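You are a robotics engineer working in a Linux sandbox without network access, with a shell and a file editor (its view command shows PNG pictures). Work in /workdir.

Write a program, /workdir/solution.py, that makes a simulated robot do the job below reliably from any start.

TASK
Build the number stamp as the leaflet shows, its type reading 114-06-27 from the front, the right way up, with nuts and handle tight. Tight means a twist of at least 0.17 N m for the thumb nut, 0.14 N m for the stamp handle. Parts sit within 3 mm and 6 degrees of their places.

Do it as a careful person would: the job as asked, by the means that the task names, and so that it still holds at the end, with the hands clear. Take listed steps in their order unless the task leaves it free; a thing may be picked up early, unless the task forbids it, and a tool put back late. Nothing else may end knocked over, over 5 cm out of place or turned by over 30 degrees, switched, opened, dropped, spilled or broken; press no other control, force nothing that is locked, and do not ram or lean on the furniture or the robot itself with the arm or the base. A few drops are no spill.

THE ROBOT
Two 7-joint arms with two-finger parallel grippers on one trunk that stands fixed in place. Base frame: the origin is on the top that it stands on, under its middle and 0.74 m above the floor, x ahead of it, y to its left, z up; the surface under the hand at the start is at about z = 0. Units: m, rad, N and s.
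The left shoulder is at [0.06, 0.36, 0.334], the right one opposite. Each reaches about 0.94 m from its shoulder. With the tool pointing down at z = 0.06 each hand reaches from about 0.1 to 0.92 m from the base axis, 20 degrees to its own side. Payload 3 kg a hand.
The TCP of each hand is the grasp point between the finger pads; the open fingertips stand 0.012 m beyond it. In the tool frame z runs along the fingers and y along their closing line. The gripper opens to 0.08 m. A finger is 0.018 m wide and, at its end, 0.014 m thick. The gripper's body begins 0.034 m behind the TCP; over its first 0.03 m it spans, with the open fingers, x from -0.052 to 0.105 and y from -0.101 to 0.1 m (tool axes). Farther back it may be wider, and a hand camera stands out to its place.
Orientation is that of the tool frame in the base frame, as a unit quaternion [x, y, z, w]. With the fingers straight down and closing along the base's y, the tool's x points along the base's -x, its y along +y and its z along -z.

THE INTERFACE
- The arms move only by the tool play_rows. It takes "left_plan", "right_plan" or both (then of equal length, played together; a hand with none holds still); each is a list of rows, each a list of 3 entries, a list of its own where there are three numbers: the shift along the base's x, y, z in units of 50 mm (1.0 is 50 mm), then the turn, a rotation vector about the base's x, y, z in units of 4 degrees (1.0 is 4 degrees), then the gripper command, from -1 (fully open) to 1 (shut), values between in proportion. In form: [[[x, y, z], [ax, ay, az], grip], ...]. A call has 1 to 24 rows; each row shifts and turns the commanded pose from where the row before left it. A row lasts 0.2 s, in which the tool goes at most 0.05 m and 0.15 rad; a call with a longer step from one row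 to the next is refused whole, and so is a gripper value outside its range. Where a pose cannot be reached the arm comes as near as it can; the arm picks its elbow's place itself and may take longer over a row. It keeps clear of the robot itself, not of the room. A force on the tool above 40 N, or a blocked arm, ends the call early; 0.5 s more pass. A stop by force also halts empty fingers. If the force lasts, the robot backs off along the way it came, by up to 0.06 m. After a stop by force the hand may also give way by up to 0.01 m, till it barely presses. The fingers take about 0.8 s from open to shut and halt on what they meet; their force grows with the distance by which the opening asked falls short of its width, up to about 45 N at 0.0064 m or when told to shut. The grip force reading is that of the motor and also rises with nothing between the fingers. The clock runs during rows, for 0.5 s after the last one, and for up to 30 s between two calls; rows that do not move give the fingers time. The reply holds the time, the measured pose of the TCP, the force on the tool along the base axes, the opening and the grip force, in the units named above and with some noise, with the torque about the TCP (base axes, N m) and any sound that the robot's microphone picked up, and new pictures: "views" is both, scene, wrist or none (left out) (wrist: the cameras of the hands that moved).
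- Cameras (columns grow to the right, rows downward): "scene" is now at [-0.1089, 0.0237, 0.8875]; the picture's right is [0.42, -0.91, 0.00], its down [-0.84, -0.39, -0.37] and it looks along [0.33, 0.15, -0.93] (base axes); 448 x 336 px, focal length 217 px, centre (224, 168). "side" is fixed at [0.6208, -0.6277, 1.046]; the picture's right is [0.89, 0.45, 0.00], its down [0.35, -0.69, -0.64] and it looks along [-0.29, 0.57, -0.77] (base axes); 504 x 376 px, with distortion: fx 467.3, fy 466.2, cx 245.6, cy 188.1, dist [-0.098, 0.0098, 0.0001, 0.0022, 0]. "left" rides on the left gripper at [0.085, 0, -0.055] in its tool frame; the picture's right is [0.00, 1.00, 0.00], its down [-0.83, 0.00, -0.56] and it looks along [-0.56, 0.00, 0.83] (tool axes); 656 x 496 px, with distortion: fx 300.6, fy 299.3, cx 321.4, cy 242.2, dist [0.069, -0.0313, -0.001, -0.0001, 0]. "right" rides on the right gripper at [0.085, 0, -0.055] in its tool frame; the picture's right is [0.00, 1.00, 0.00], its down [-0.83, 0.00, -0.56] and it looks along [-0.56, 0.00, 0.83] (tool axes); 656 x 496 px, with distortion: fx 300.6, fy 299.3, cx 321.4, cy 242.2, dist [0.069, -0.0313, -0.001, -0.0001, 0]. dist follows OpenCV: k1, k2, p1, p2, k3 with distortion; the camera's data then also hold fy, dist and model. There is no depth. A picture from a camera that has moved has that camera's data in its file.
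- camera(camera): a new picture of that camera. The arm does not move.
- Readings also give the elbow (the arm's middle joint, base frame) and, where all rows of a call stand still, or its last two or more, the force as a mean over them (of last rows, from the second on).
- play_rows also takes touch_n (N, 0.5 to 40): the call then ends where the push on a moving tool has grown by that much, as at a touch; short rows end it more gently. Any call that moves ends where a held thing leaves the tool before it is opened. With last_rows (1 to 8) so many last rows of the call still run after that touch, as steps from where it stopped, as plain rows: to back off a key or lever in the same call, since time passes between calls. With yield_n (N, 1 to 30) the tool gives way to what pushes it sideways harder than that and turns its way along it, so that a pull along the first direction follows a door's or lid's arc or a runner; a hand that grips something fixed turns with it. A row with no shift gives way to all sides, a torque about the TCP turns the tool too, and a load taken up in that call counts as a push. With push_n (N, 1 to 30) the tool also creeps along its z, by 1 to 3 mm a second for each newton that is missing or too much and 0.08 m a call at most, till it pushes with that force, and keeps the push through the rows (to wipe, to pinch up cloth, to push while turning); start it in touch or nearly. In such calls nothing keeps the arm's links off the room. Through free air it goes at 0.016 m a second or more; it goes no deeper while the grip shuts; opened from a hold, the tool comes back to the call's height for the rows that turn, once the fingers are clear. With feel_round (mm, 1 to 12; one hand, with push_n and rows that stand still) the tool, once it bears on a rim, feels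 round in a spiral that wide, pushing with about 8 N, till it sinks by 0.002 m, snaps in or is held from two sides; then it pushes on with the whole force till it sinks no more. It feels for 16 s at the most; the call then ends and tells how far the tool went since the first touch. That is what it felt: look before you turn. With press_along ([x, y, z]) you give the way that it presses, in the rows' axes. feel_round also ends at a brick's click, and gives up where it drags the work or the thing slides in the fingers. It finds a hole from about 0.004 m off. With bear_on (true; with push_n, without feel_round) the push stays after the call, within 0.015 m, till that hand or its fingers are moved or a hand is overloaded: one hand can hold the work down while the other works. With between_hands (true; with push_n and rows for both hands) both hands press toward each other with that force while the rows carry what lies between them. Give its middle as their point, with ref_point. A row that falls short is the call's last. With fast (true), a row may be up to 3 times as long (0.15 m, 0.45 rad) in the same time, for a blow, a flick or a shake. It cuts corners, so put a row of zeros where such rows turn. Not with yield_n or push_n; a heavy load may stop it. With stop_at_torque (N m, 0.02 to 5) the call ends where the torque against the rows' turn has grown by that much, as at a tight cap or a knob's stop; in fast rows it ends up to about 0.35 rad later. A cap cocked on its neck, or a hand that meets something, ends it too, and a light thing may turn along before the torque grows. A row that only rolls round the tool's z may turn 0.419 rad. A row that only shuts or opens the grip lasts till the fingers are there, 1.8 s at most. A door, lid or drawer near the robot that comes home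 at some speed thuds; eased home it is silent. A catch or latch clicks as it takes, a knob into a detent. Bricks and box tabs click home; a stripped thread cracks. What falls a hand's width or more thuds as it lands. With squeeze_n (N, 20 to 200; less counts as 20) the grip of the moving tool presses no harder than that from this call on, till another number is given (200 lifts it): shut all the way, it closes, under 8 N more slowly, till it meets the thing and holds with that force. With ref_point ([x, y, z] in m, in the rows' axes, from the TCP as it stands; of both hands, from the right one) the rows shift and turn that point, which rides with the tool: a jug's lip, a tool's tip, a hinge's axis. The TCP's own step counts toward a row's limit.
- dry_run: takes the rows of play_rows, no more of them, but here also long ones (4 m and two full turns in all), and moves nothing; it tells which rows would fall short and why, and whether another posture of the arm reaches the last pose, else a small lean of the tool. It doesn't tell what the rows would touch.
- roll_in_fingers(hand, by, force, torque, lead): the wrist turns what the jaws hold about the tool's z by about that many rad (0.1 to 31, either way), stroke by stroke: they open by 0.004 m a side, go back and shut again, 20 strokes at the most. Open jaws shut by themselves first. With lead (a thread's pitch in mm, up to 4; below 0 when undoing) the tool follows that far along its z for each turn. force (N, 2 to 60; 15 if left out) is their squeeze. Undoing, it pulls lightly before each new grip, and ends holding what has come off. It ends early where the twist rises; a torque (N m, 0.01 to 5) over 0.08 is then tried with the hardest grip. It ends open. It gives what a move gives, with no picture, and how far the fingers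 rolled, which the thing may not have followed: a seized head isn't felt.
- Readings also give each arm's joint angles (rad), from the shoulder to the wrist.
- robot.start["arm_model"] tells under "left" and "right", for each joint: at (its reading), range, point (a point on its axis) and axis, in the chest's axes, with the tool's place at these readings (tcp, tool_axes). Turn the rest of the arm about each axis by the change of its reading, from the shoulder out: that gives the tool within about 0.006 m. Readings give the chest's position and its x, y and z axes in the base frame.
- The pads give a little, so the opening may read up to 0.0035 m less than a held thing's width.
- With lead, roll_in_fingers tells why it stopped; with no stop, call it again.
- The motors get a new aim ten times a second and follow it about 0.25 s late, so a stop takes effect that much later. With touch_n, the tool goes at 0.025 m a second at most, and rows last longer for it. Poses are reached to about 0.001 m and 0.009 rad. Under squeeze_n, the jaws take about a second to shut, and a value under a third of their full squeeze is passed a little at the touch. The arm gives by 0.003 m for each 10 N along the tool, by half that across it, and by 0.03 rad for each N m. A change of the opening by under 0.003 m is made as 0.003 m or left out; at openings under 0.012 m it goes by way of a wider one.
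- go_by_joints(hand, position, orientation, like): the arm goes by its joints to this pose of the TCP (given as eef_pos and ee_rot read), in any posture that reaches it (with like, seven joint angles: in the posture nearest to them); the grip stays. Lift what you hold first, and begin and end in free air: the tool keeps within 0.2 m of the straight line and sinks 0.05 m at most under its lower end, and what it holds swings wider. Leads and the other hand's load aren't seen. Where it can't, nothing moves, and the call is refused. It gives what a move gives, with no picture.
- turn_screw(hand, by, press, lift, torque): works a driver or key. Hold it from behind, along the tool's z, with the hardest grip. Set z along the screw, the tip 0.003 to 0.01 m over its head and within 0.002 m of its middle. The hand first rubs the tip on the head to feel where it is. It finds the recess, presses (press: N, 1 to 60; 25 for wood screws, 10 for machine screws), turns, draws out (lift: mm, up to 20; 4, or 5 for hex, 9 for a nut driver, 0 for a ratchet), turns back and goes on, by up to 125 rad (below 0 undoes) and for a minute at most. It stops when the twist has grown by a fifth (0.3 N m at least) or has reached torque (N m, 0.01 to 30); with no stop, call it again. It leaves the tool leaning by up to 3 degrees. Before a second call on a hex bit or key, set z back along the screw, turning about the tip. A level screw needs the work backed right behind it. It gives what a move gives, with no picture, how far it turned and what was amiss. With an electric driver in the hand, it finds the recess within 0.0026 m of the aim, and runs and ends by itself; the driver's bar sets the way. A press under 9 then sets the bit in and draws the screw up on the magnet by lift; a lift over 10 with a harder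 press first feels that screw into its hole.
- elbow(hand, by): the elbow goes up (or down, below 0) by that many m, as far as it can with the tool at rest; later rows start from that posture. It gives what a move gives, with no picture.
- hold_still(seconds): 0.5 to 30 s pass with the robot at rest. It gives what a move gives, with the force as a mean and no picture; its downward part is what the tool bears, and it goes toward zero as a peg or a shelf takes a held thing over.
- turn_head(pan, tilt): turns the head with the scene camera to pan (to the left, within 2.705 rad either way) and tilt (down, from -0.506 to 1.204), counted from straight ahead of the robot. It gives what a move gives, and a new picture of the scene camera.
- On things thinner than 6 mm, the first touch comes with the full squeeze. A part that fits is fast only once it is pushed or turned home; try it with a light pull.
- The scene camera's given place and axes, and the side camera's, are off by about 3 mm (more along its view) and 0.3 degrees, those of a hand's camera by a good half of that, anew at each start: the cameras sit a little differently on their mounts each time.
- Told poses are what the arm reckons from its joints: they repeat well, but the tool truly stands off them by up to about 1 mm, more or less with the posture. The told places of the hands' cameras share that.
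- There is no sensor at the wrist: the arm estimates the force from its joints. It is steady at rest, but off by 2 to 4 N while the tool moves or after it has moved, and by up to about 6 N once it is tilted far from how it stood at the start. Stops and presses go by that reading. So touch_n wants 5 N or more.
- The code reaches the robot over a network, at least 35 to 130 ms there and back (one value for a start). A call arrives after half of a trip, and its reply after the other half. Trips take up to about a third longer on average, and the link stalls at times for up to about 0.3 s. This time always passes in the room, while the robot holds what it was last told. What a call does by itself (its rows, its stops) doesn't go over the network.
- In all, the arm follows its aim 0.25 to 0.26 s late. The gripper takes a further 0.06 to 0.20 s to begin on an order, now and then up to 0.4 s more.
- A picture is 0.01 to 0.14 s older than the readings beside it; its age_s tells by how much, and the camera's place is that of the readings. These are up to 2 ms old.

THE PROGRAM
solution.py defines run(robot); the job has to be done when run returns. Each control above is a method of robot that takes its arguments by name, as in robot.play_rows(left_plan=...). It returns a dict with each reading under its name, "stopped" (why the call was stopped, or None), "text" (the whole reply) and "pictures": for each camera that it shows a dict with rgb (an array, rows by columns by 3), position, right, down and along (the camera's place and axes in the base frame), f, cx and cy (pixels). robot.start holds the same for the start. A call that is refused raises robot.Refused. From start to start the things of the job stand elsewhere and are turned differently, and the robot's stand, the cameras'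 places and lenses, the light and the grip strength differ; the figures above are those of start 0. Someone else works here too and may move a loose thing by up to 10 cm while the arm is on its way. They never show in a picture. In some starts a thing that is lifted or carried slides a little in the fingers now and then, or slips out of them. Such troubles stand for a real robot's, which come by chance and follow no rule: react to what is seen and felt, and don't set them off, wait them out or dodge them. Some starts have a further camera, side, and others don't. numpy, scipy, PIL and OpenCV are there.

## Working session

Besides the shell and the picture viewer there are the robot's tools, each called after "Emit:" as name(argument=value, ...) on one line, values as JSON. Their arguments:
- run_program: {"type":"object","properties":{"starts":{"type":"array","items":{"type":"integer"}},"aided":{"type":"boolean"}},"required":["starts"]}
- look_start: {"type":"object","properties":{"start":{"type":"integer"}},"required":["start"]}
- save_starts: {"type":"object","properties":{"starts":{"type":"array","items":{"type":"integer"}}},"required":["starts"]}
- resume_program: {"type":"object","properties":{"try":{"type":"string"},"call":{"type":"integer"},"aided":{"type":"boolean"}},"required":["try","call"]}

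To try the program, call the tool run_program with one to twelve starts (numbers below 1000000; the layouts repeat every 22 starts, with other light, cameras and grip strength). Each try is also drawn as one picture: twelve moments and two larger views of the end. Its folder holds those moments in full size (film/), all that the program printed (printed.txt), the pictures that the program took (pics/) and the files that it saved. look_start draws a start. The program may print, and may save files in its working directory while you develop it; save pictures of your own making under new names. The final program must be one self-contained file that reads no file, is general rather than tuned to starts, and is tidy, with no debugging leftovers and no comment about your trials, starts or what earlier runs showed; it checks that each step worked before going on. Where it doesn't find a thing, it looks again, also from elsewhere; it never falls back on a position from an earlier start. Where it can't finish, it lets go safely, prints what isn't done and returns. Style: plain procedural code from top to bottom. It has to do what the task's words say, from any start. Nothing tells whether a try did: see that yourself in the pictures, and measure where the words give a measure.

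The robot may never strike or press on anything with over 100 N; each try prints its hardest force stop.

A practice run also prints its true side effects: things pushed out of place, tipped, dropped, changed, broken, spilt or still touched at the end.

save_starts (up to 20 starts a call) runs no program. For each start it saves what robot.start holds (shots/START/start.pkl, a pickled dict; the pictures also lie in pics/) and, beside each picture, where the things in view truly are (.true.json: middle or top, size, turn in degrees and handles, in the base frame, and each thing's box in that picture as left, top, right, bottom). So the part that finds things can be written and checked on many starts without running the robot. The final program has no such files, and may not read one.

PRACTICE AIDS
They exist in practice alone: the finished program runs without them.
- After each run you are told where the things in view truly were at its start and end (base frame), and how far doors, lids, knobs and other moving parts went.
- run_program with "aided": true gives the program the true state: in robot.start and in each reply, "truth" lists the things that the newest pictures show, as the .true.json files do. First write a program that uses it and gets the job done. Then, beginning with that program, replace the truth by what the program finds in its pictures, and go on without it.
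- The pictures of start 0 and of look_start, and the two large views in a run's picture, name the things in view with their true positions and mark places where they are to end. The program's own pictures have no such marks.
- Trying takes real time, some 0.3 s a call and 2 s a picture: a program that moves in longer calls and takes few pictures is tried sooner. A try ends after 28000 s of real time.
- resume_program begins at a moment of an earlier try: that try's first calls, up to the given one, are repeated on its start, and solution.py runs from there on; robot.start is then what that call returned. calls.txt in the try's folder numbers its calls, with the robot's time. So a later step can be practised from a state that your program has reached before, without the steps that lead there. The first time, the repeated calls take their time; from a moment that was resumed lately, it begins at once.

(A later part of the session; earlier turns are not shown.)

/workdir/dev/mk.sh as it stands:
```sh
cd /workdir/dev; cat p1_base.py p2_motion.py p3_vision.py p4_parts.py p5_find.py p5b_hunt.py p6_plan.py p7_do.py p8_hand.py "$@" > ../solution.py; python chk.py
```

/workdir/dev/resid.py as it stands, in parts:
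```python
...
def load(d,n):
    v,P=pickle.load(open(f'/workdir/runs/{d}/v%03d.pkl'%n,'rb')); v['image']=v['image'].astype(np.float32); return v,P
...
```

View /workdir/runs/053_start171/film.png

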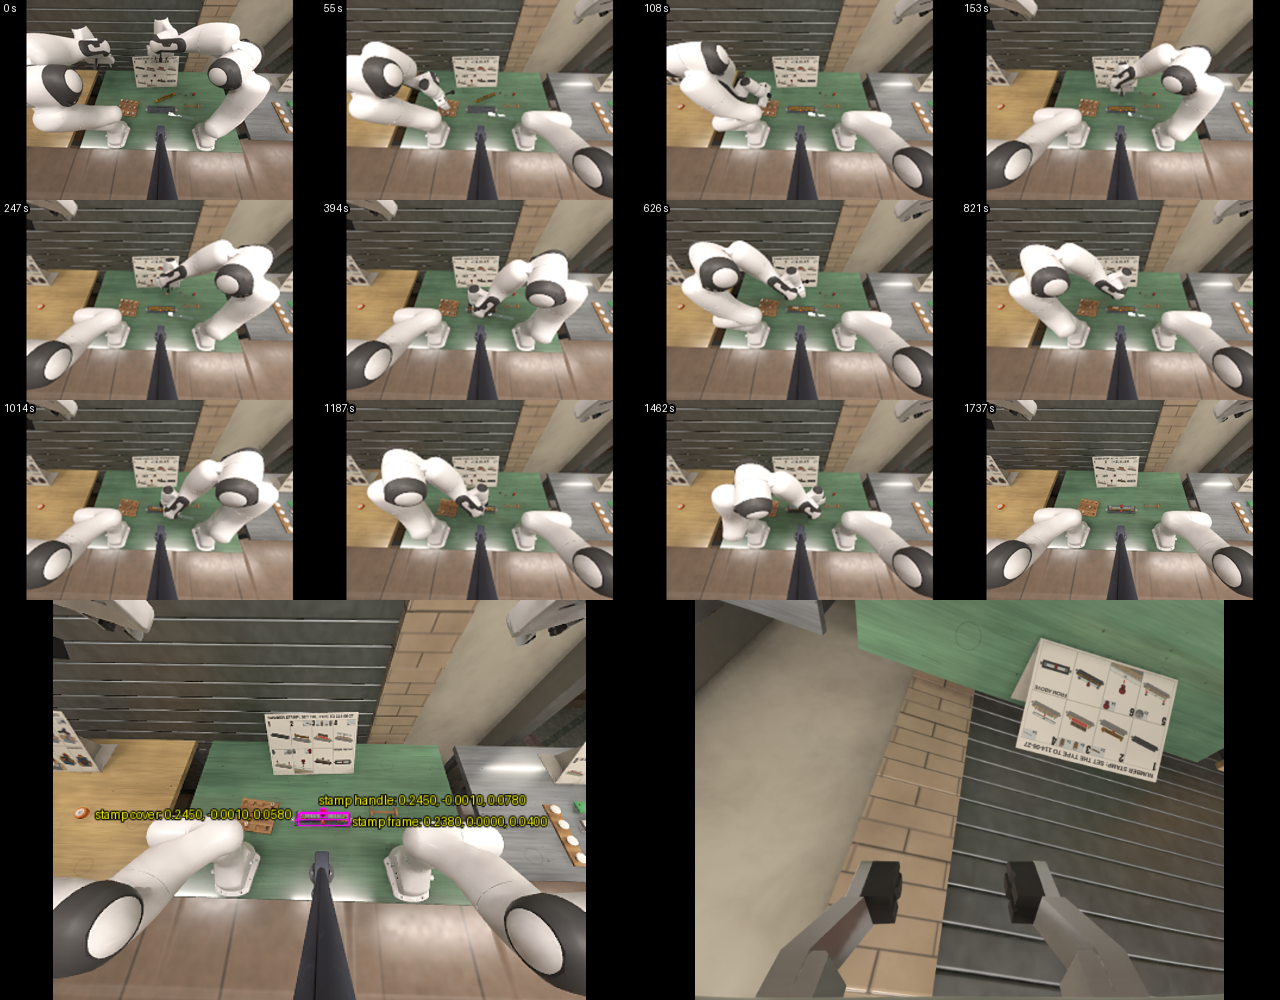

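```bash
cd /workdir; ls runs/053_start171/pics | grep png | wc -l; ls runs/053_start171/pics | grep png | tr '\n' ' '; echo; awk '{print $4}' runs/053_start171/calls.txt | sort | uniq -c; grep -n "dash\|\"-\"" dev/*.py | grep -v solution_clean | cut -c1-220 | head -20; ls dev
```

```text
230
000_left.png 000_right.png 000_scene.png 000_side.png 013_left.png 015_left.png 017_left.png 018_left.png 021_left.png 023_left.png 025_left.png 030_right.png 033_right.png 035_right.png 036_right.png 038_right.png 041_right.png 047_left.png 051_left.png 054_left.png 058_left.png 061_left.png 067_left.png 071_left.png 074_left.png 082_left.png 1081_left.png 1114_left.png 1122_right.png 1125_right.png 1130_right.png 1134_right.png 1137_right.png 1224_right.png 126_right.png 129_right.png 135_right.png 139_right.png 148_right.png 151_right.png 157_right.png 161_right.png 164_right.png 166_right.png 169_right.png 171_right.png 173_right.png 176_right.png 179_right.png 183_right.png 188_right.png 193_right.png 195_right.png 197_right.png 200_right.png 202_right.png 204_right.png 206_right.png 210_right.png 213_right.png 218_right.png 223_right.png 231_right.png 234_right.png 236_right.png 238_right.png 241_right.png 243_right.png 245_right.png 249_right.png 252_right.png 255_right.png 260_right.png 263_right.png 266_right.png 274_right.png 278_right.png 281_right.png 287_right.png 291_right.png 294_right.png 301_right.png 306_right.png 309_right.png 314_right.png 322_left.png 325_left.png 328_left.png 331_left.png 334_left.png 337_left.png 339_left.png 345_right.png 348_right.png 353_right.png 357_right.png 366_right.png 368_right.png 370_right.png 372_right.png 375_right.png 377_right.png 379_right.png 382_right.png 385_right.png 388_right.png 393_right.png 396_right.png 400_right.png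 407_right.png 411_right.png 419_left.png 422_left.png 427_left.png 434_left.png 437_left.png 439_left.png 441_left.png 443_left.png 445_left.png 447_left.png 450_left.png 454_left.png 459_left.png 462_left.png 470_left.png 472_left.png 474_left.png 477_left.png 479_left.png 481_left.png 483_left.png 488_right.png 491_right.png 496_right.png 502_right.png 504_right.png 506_right.png 508_right.png 510_right.png 512_right.png 514_right.png 520_left.png 523_left.png 528_left.png 532_left.png 540_left.png 542_left.png 545_left.png 547_left.png 549_left.png 551_left.png 553_left.png 558_right.png 561_right.png 566_right.png 570_right.png 573_right.png 580_right.png 588_left.png 591_left.png 596_left.png 605_left.png 613_left.png 616_left.png 621_left.png 624_left.png 627_left.png 632_left.png 635_left.png 645_left.png 654_right.png 657_right.png 662_right.png 666_right.png 669_right.png 676_right.png 680_right.png 683_right.png 688_right.png 692_right.png 696_right.png 703_right.png 707_right.png 710_right.png 715_right.png 718_right.png 721_right.png 728_right.png 736_left.png 739_left.png 745_left.png 752_left.png 755_left.png 760_left.png 763_left.png 770_left.png 774_left.png 777_left.png 782_left.png 786_left.png 794_left.png 797_left.png 800_left.png 805_left.png 809_left.png 811_left.png 813_left.png 815_left.png 817_left.png 819_left.png 821_left.png 824_left.png 827_left.png 830_left.png 835_left.png 839_left.png 842_left.png 849_left.png 856_right.png 859_right.png 864_right.png 867_right.png 870_right.png 965_right.png 972_left.png 976_left.png 981_left.png 984_left.png 987_left.png 
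    226 camera
    153 dry_run
    217 go_by_joints
    538 play_rows
      4 roll_in_fingers
dev/p5_find.py:21:    "-": [(-3.2, 0), (3.2, 0)],
dev/p5_find.py:162:    if sign != "-":
dev/p5_find.py:180:    return sign, np.mean(scores[sign, turn] or [0]), T @ spin(2, (sign != "-") * turn * np.pi / 2)
dev/t61.py:5:    if sign != "-": picture[58:65, 2:43] = UNDER
bak1
chk.py
dbg.py
dl.py
e1.py
e2.py
e3.py
e4.py
e5.py
ed.py
ed1.py
ed2.py
ed3.py
explib.py
final.py
fitcol.py
geo.py
kin0.py
kin1.py
lib.py
mk.sh
mont.py
p1_base.py
p2_motion.py
p3_vision.py
p4_parts.py
p5_find.py
p5b_hunt.py
p6_plan.py
p7_do.py
p8_hand.py
p9_job.py
resid.py
s.sh
show.py
sm.sh
solution_clean_v1.py
t.sh
t1.py
t10.py
t11.py
t12.py
t13.py
t14.py
t15.py
t16.py
t17.py
t18.py
t19.py
t2.py
t20.py
t21.py
t22.py
t23.py
t24.py
t25.py
t26.py
t27.py
t28.py
t29.py
t3.py
t30.py
t31.py
t32.py
t33.py
t34.py
t35.py
t36.py
t37.py
t38.py
t39.py
t4.py
t40.py
t41.py
t42.py
t43.py
t44.py
t45.py
t46.py
t47.py
t48.py
t49.py
t5.py
t50.py
t51.py
t52.py
t53.py
t54.py
t55.py
t56.py
t57.py
t58.py
t59.py
t6.py
t60.py
t61.py
t62.py
t63.py
t64.py
t65.py
t66.py
t67.py
t68.py
t69.py
t7.py
t70.py
t71.py
t72.py
t73.py
t74.py
t75.py
t8.py
t9.py
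top.py
tr.sh
vis0.py
vw.py
x1.py
x10.py
x11.py
x12.py
x13.py
x14.py
x15.py
x2.py
x3.py
x4.py
x5.py
x6.py
x7.py
x8.py
x9.py
xlib.py
xs.py
```

```bash
cd /workdir; cat > /tmp/m.py <<'E'
import sys,cv2,numpy as np
out=sys.argv[1]; cols=int(sys.argv[2]); sc=float(sys.argv[3])
ims=[]
for f in sys.argv[4:]:
    im=cv2.imread(f); im=cv2.resize(im,None,fx=sc,fy=sc,interpolation=cv2.INTER_AREA if sc<1 else cv2.INTER_CUBIC)
    cv2.putText(im,f.split('/')[-1][:-4],(4,16),0,0.55,(0,255,255),2); ims.append(im)
while len(ims)%cols: ims.append(ims[0]*0)
cv2.imwrite(out,np.vstack([np.hstack(ims[i:i+cols]) for i in range(0,len(ims),cols)]))
E
P=runs/053_start171/pics; python /tmp/m.py /tmp/a.png 2 1 $P/849_left.png $P/856_right.png $P/1114_left.png $P/1224_right.png
python /tmp/m.py /tmp/b.png 5 0.45 $(for n in 126 148 157 161 164 179 193 195 210 223 231 252 266 278 291 306 322 345 357 366 382 400 411 427 434; do ls $P/${n}_*.png; done)
```

```text
(no output)
```

View /tmp/a.png

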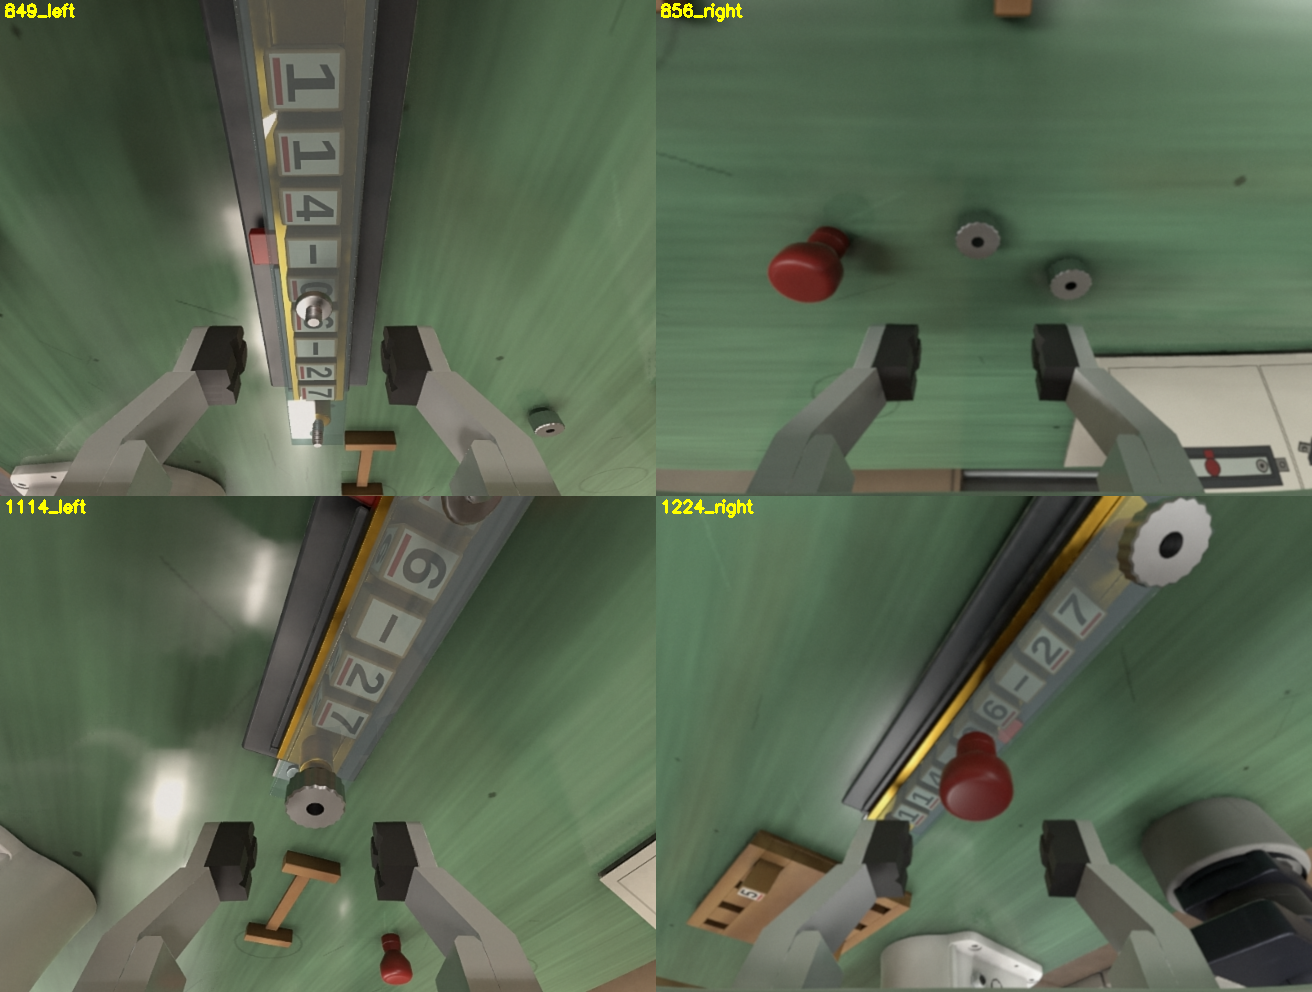

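View /tmp/b.png

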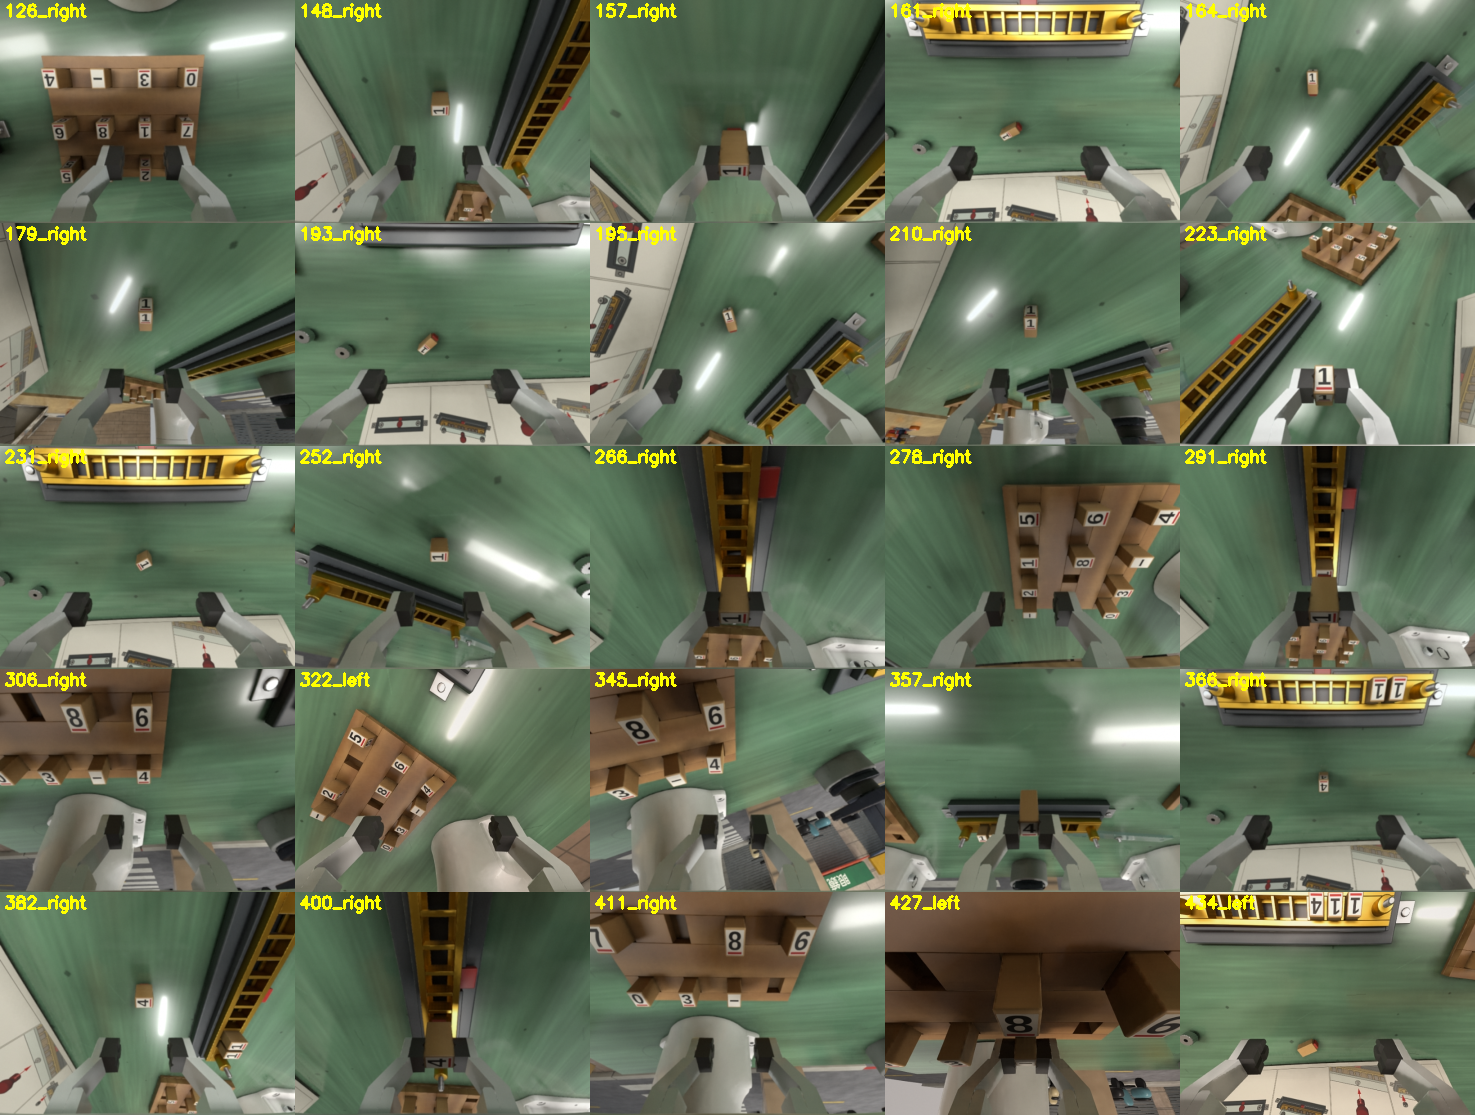

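```bash
cd /workdir; cat > /tmp/c.py <<'E'
import sys,cv2,numpy as np,glob
P=sys.argv[1]; out=sys.argv[2]; cols=int(sys.argv[3])
ims=[]
for n in sys.argv[4:]:
    f=glob.glob(f'{P}/{n}_*.png')[0]
    im=cv2.imread(f)[90:420,160:490]; im=cv2.resize(im,(300,300),interpolation=cv2.INTER_AREA)
    cv2.putText(im,f.split('/')[-1][:-4],(4,16),0,0.55,(0,255,255),2); ims.append(im)
while len(ims)%cols: ims.append(ims[0]*0)
cv2.imwrite(out,np.vstack([np.hstack(ims[i:i+cols]) for i in range(0,len(ims),cols)]))
E
python /tmp/c.py runs/053_start171/pics /tmp/a.png 5 437 441 445 450 454 459 462 470 474 479 488 491 496 502 506 510 520 523 528 532 540 547 558 566 573
```

```text
(no output)
```

View /tmp/a.png

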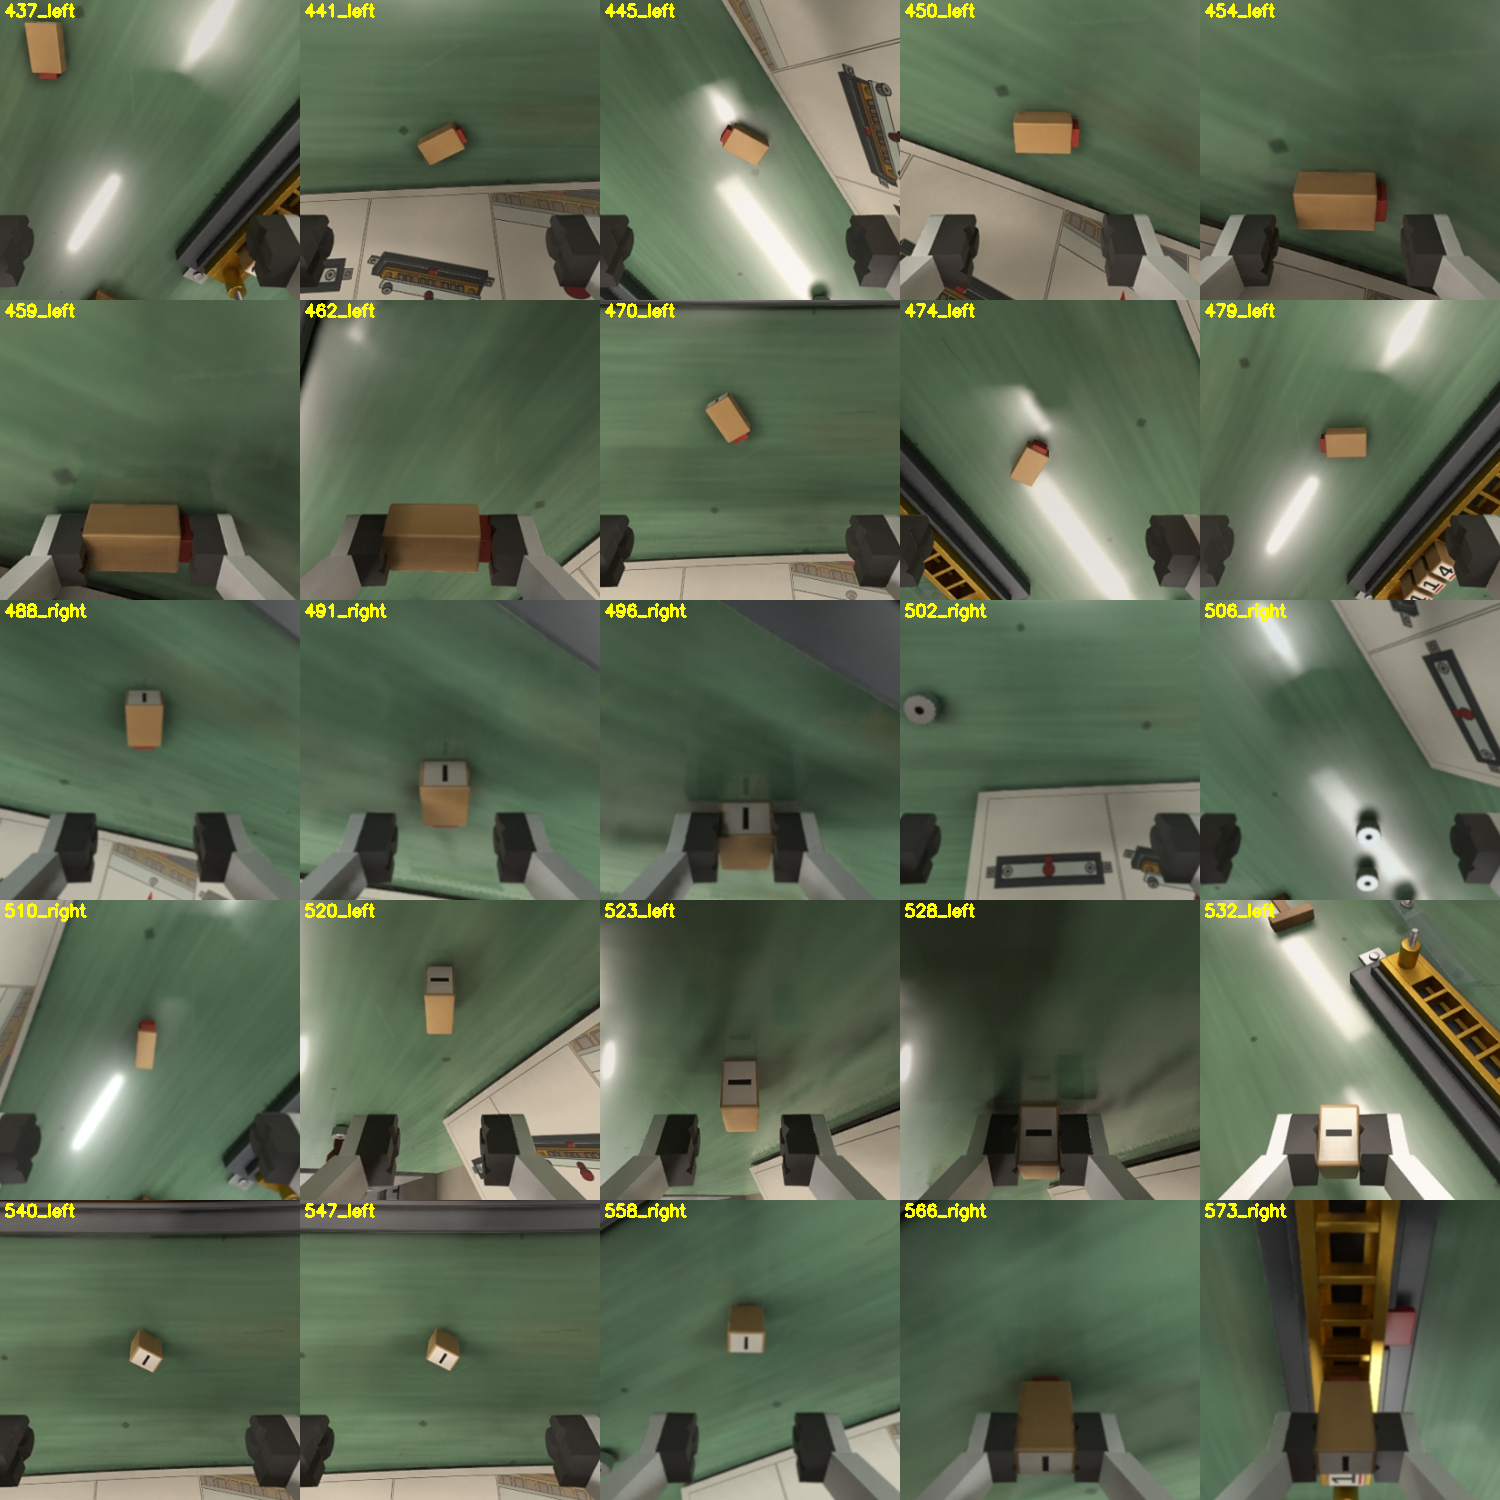

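```bash
cd /workdir; cat > /tmp/f.py <<'E'
import glob,json,numpy as np,cv2
# pictures that look at the rack's or the frame's front from near by
best=[]
for s,(x,y,a) in {164:(0.32,0.26,-80),165:(0.275,0.272,-74),172:(0.293,0.38,-104),169:(0.34,0.169,-107),166:(0.332,0.38,-93)}.items():
    for f in glob.glob(f'runs/053_start{s}/pics/*.json'):
        if 'true' in f: continue
        d=json.load(open(f))
        if 'position' not in d or not ('left' in f or 'right' in f): continue
        p=np.array(d['position']); al=np.array(d['along']); v=np.array([x,y,0.03])-p; r=np.linalg.norm(v)
        front=np.array([np.sin(np.radians(a)),-np.cos(np.radians(a)),0])
        if r<0.3 and v@al/r>0.85: best.append(((-v/r)@front,r,f))
best.sort(reverse=True)
for b in best[:8]: print(b)
ims=[cv2.imread(b[2][:-5]+'.png') for b in best[:4]]
cv2.imwrite('/tmp/a.png',np.vstack([np.hstack(ims[:2]),np.hstack(ims[2:])]))
E
python /tmp/f.py
```

```text
(np.float64(0.4979361868738359), np.float64(0.10870975117256042), 'runs/053_start166/pics/193_left.json')
(np.float64(0.4677043504763993), np.float64(0.1973342595698983), 'runs/053_start164/pics/045_left.json')
(np.float64(0.4654887158112994), np.float64(0.19763129812861122), 'runs/053_start166/pics/045_left.json')
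(np.float64(0.4243850873387754), np.float64(0.19467416366842316), 'runs/053_start169/pics/047_left.json')
(np.float64(0.415950852015637), np.float64(0.1475314542733176), 'runs/053_start165/pics/181_right.json')
(np.float64(0.4005800673250711), np.float64(0.13830585670896225), 'runs/053_start166/pics/189_left.json')
(np.float64(0.400501340214769), np.float64(0.14573081348843148), 'runs/053_start164/pics/191_right.json')
(np.float64(0.3462271772293226), np.float64(0.17350979799423433), 'runs/053_start165/pics/178_right.json')
```

View /tmp/a.png

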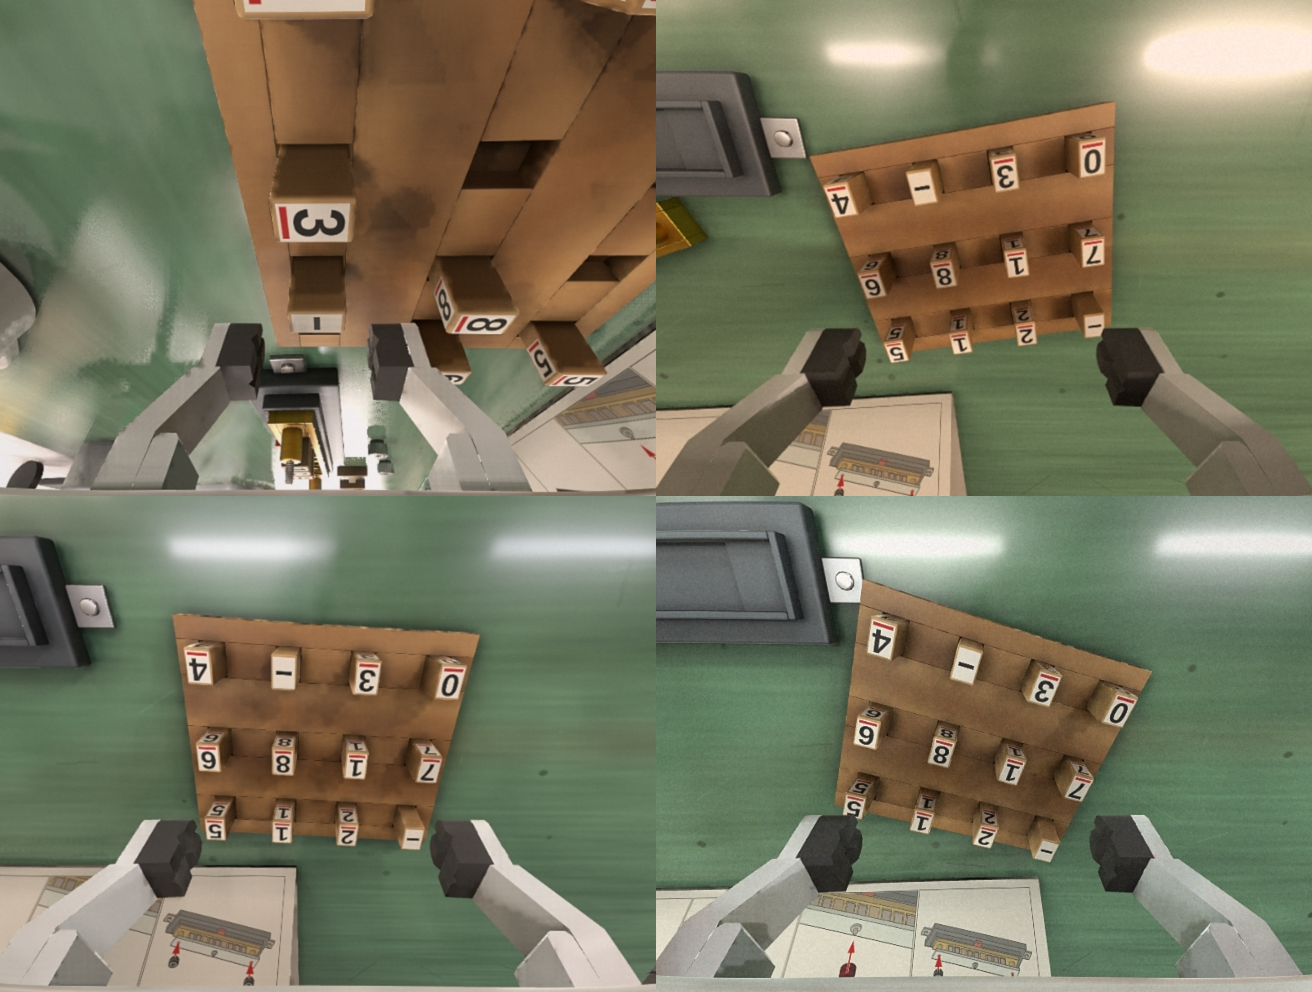

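```bash
cd /workdir/dev; cat dbg.py | head -80; sh mk.sh p9_job.py dbg.py; wc -l ../solution.py; cat tr.sh s.sh sm.sh | head -30
```

```text
import pickle, time, os
np.set_printoptions(precision=2, suppress=True, linewidth=250)
def trace(*a):
    open('trace.txt', 'a').write('[%d %.0f] ' % (state.get('calls', 0), state['reading']['clock']) + ' '.join(str(round(x, 2) if isinstance(x, float) else x) for x in a) + '\n')
class Counted:
    def __init__(s, r): s.r = r; s.Refused = r.Refused; s.start = r.start
    def __getattr__(s, n):
        def f(**k):
            out = getattr(s.r, n)(**k)
            state['calls'] = state.get('calls', 0) + 1
            if out.get('truth'): state['truth'] = out['truth']
            if out.get('stopped'): trace('STOP', n, out['stopped'])
            return out
        return f
_look = look
def look(hand):
    v = _look(hand); state['n'] = state.get('n', 0) + 1; v['n'] = state['n']
    pickle.dump(({**v, 'image': np.clip(v['image'] + .5, 0, 255).astype(np.uint8), 'truth': state.get('truth')}, dict(state['places'])), open('v%03d.pkl' % state['n'], 'wb'))
    return v
_fit = fit
def fit(name, views, T, *a, **k):
    U, met = _fit(name, views, T, *a, **k)
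    if state.get('logfits'):
        d = difference(T, U); trace('  fit', name, [v.get('n') for v in views], 'at', U[:3, 3], 'moved', d[0], np.degrees(d[1]), 'met', float(met))
        pickle.dump((name, [v.get('n') for v in views], U), open('fits.pkl', 'ab'))
    return U, met
def checkpoint(tag):
    trace('CHECKPOINT', tag); pickle.dump({k: v for k, v in state.items() if k not in ('robot', 'reading')}, open(f'state_{tag}.pkl', 'wb'))
def begin(robot, file=None):
    state.update(robot=Counted(robot), reading=robot.start, places={}, held={}, missing={}, signs={}, calibrated=set(), grip={h: -1.0 for h in OTHER}, parked={h: None for h in OTHER}, mount={h: np.eye(4) for h in OTHER})
    state['taken'] = set(); state['built'] = {}; state['misses'] = []
    if file: state.update(pickle.load(open(file, 'rb')))
def force(hand): return np.array(state['reading'][hand + '_contact_force'])
def tell(tag, hand):
    r = state['reading']; trace(tag, tool_pose(hand)[:3, 3], 'F', force(hand), 'M', r[hand + '_moment'], 'open', opening(hand), 'grip', r[hand + '_grasp_force'], '|', ' / '.join(l for l in r['text'].split('\n') if not l.startswith(('left_', 'right_', 'chest', 'head', 'clock', 'truth')))[:420])

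MIDDLE = {'type': (0, 0, 18), 'nut': (0, 0, 7.5), 'handle': (0, 0, 18), 'cover': (0, 0, 7.5), 'frame': (0, -7, 23)}
def truth_of(name, T):
    c = carry(T, MIDDLE[kind(name)]); ts = [t for t in state.get('truth') or [] if kind(name) in t['name']]
    return min(ts, key=lambda t: norm(np.array(t['centre']) * 1000 - c), default=None), c
def held_truth(hand, view, met):
    name, in_hand = state['held'][hand]; T = view['tool'] @ in_hand; t, c = truth_of(name, T)
    if t:
        e = (np.array(t['centre']) * 1000 - c) @ view['tool'][:3, :3]
        if np.abs(e).max() > 1.3 or t['tilt'] > 2 or met < 0.45 or state.get('verbose'): trace('HELD', view.get('n'), name, 'true-believed', e.round(1), 'true in tool', carry(inv(view['tool']), np.array(t['centre']) * 1000).round(1), 'tilt', t['tilt'], 'believed', round(np.degrees(lean_of(T)), 1), 'met', float(met))
def st(tag, hand, name, goal):
    t, c = truth_of(name, goal); r = state['reading']; t = t or dict(centre='', yaw='', tilt='')
    trace(tag, (tool_pose(hand)[:3, 3] - goal[:3, 3]).round(1), 'lean %.1f' % np.degrees(lean_of(tool_pose(hand) @ DOWN)), 'Fz', force(hand)[2], 'Mz', r[hand + '_moment'][2], 'op %.1f' % opening(hand), 'g', r[hand + '_grasp_force'], '|', t['centre'], t['yaw'], t['tilt'], [l for l in r['text'].split('\n') if 'sound' in l or 'short' in l or 'reach' in l or 'heard' in l])
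def true_near(name, T):
    t, c = truth_of(name, T)
    return t and ((np.array(t['centre']) * 1000).round(), t['tilt'])
_travel, _rise = travel, rise
def let_slip(hand):
    """practice only: opens the fingers on the way, to try the recovery"""
    name, in_hand = state['held'][hand]; rng = state['rng']; g = 1 - (opening(hand) + 8) / 40; v = list(rng.normal(0, 0.15, 2)) + [0.1]
    w = list(rng.normal(0, 0.5, 3)); state['slips'].remove(name if name in state['slips'] else kind(name)); state['held'].pop(hand)
    state['missing'][name] = tool_pose(hand) @ in_hand; trace('LOST (let slip)', name, state['missing'][name][:3, 3])
    call('play_rows', **{hand + '_plan': [[v, w, 1]] * 2 + [[v, w, g]] * 3}); state['grip'][hand] = g; stand(hand, 6)
def travel(hand, goal):
    if hand in state['held'] and (state['held'][hand][0] in state.get('slips', ()) or kind(state['held'][hand][0]) in state.get('slips', ())) and state['rng'].uniform() < state.get('p', 0.7):
        route = free_route(hand, goal, []); u = state['rng'].uniform(-0.3, 1.2)
        if route is not None:
            if u > 1: _travel(hand, goal)
            elif u > 0: swing(hand, joints(hand) + u * (route[0] - joints(hand)))
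            if hand in state['held']: let_slip(hand)
            return False
    return _travel(hand, goal)
2148 ../solution.py
d=${1:-$(ls -dt /workdir/runs/* | head -1)}; case $d in /*) ;; *) d=/workdir/runs/$d;; esac; echo $d
grep -v -e 'STOP play_rows stopped in row.*changed by as much' -e 'travel True' -e '] refused' -e '] mount' -e '] colour' -e '] find' -e '] type' $d/trace.txt | sed -e 's/left joints allow[^/]*//; s/right joints allow[^/]*//; s/the force on the tool changed by as much as was asked.*/TOUCH/; s/  */ /g; s/\[ /[/g; s/ \]/]/g'
for r in "$@"; do W=${W:-110} sh /workdir/dev/t.sh $r | grep -v -e "===== .*direct" -e CHECKPOINT -e contact -e "twist at" -e "seated.*True" -e "relay 0->0" -e "screwed.* True [-0-9]"; done
for r in "$@"; do sh /workdir/dev/tr.sh $r | grep -e runs/ -e '=====.*relay' -e 'screwed.*False' -e RESULT -e '] no ' -e 'STOP' -e HELD -e LOST -e 'slid?' -e 'seated.*False' -e 'bad grip' -e felt | grep -v -e 'torque asked' -e 'it sank' | cut -c1-${W:-170}; done
```

Emit:
run_program(starts=[166,167])

```text
start 166: the program ran to its end; ended at 906 s after 678 calls; force stops 0; side effects: none; picture: runs/054_start166/film.png
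truly, at the start (base frame, m): stamp frame middle [0.119, -0.09, 0.023], turned 92.0 degrees; number type middle [0.334, 0.402, 0.023], turned -93.0 degrees; number type middle [0.387, 0.353, 0.023], turned -93.0 degrees; number type middle [0.273, 0.314, 0.023], turned -93.0 degrees; dash type middle [0.393, 0.445, 0.023], turned -93.0 degrees; number type middle [0.281, 0.452, 0.023], turned -93.0 degrees; number type middle [0.329, 0.311, 0.023], turned -93.0 degrees; dash type middle [0.276, 0.36, 0.023], turned -93.0 degrees; number type middle [0.39, 0.399, 0.023], turned -93.0 degrees; number type middle [0.337, 0.448, 0.023], turned -93.0 degrees; stamp cover middle [0.432, -0.295, 0.008], turned -86.0 degrees; thumb nut middle [0.32, 0.021, 0.008], turned -85.0 degrees; thumb nut middle [0.337, -0.088, 0.008], turned 146.0 degrees; stamp handle middle [0.302, -0.343, 0.018], turned 105.0 degrees; stamp leaflet middle [0.552, 0.147, 0.133], turned -91.0 degrees; spare type middle [0.331, 0.357, 0.023], turned -93.0 degrees
truly, at the end (base frame, m): stamp frame middle [0.238, 0.1, 0.04], turned -90.0 degrees; number type middle [0.244, 0.172, 0.033], turned -90.0 degrees; number type middle [0.245, 0.154, 0.033], turned -90.0 degrees; number type middle [0.244, 0.136, 0.033], turned -89.0 degrees; dash type middle [0.245, 0.064, 0.033], turned -90.0 degrees; number type middle [0.245, 0.1, 0.033], turned -90.0 degrees; number type middle [0.245, 0.082, 0.033], turned -90.0 degrees; dash type middle [0.245, 0.118, 0.033], turned -90.0 degrees; number type middle [0.245, 0.046, 0.033], turned -90.0 degrees; number type middle [0.245, 0.028, 0.033], turned -90.0 degrees; stamp cover middle [0.245, 0.099, 0.058], turned 90.0 degrees; thumb nut middle [0.246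, 0.0, 0.064], turned 32.0 degrees; thumb nut middle [0.244, 0.2, 0.064], turned -20.0 degrees; stamp handle middle [0.245, 0.099, 0.078], turned 118.0 degrees
The stamp is built and reads 114-06-27.

start 167: the program ran to its end; ended at 1115 s after 859 calls; force stops 0; side effects: none; picture: runs/054_start167/film.png
truly, at the start (base frame, m): stamp frame middle [0.32, -0.519, 0.023], turned -179.0 degrees; number type middle [0.347, 0.094, 0.023], turned -71.0 degrees; number type middle [0.415, 0.068, 0.023], turned -71.0 degrees; number type middle [0.323, -0.011, 0.023], turned -71.0 degrees; dash type middle [0.385, 0.156, 0.023], turned -71.0 degrees; number type middle [0.279, 0.12, 0.023], turned -71.0 degrees; number type middle [0.376, 0.007, 0.023], turned -71.0 degrees; dash type middle [0.309, 0.032, 0.023], turned -71.0 degrees; number type middle [0.4, 0.112, 0.023], turned -71.0 degrees; number type middle [0.332, 0.138, 0.023], turned -71.0 degrees; stamp cover middle [0.43, -0.313, 0.008], turned -97.0 degrees; thumb nut middle [0.299, -0.25, 0.008], turned 76.0 degrees; thumb nut middle [0.366, -0.272, 0.008], turned -54.0 degrees; stamp handle middle [0.36, -0.394, 0.018], turned -62.0 degrees; spare type middle [0.429, 0.025, 0.023], turned -71.0 degrees; spare type middle [0.362, 0.05, 0.023], turned -71.0 degrees
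truly, at the end (base frame, m): stamp frame middle [0.238, -0.101, 0.04], turned -90.0 degrees; number type middle [0.244, -0.029, 0.033], turned -89.0 degrees; number type middle [0.245, -0.047, 0.033], turned -90.0 degrees; number type middle [0.245, -0.065, 0.033], turned -90.0 degrees; dash type middle [0.245, -0.136, 0.033], turned -91.0 degrees; number type middle [0.245, -0.101, 0.033], turned -90.0 degrees; number type middle [0.245, -0.119, 0.033], turned -90.0 degrees; dash type middle [0.245, -0.083, 0.033], turned -90.0 degrees; number type middle [0.245, -0.154, 0.033], turned -90.0 degrees; number type middle [0.246, -0.173, 0.033], turned -90.0 degrees; stamp cover middle [0.244, -0.1, 0.058], turned 90.0 degrees; thumb nut middle [0.246, -0.201, 0.064], turned -174.0 degrees; thumb nut middle [0.244, -0.001, 0.064], turned 123.0 degrees; stamp handle middle [0.244, -0.1, 0.078], turned -109.0 degrees
The stamp is built and reads 114-06-27.
```

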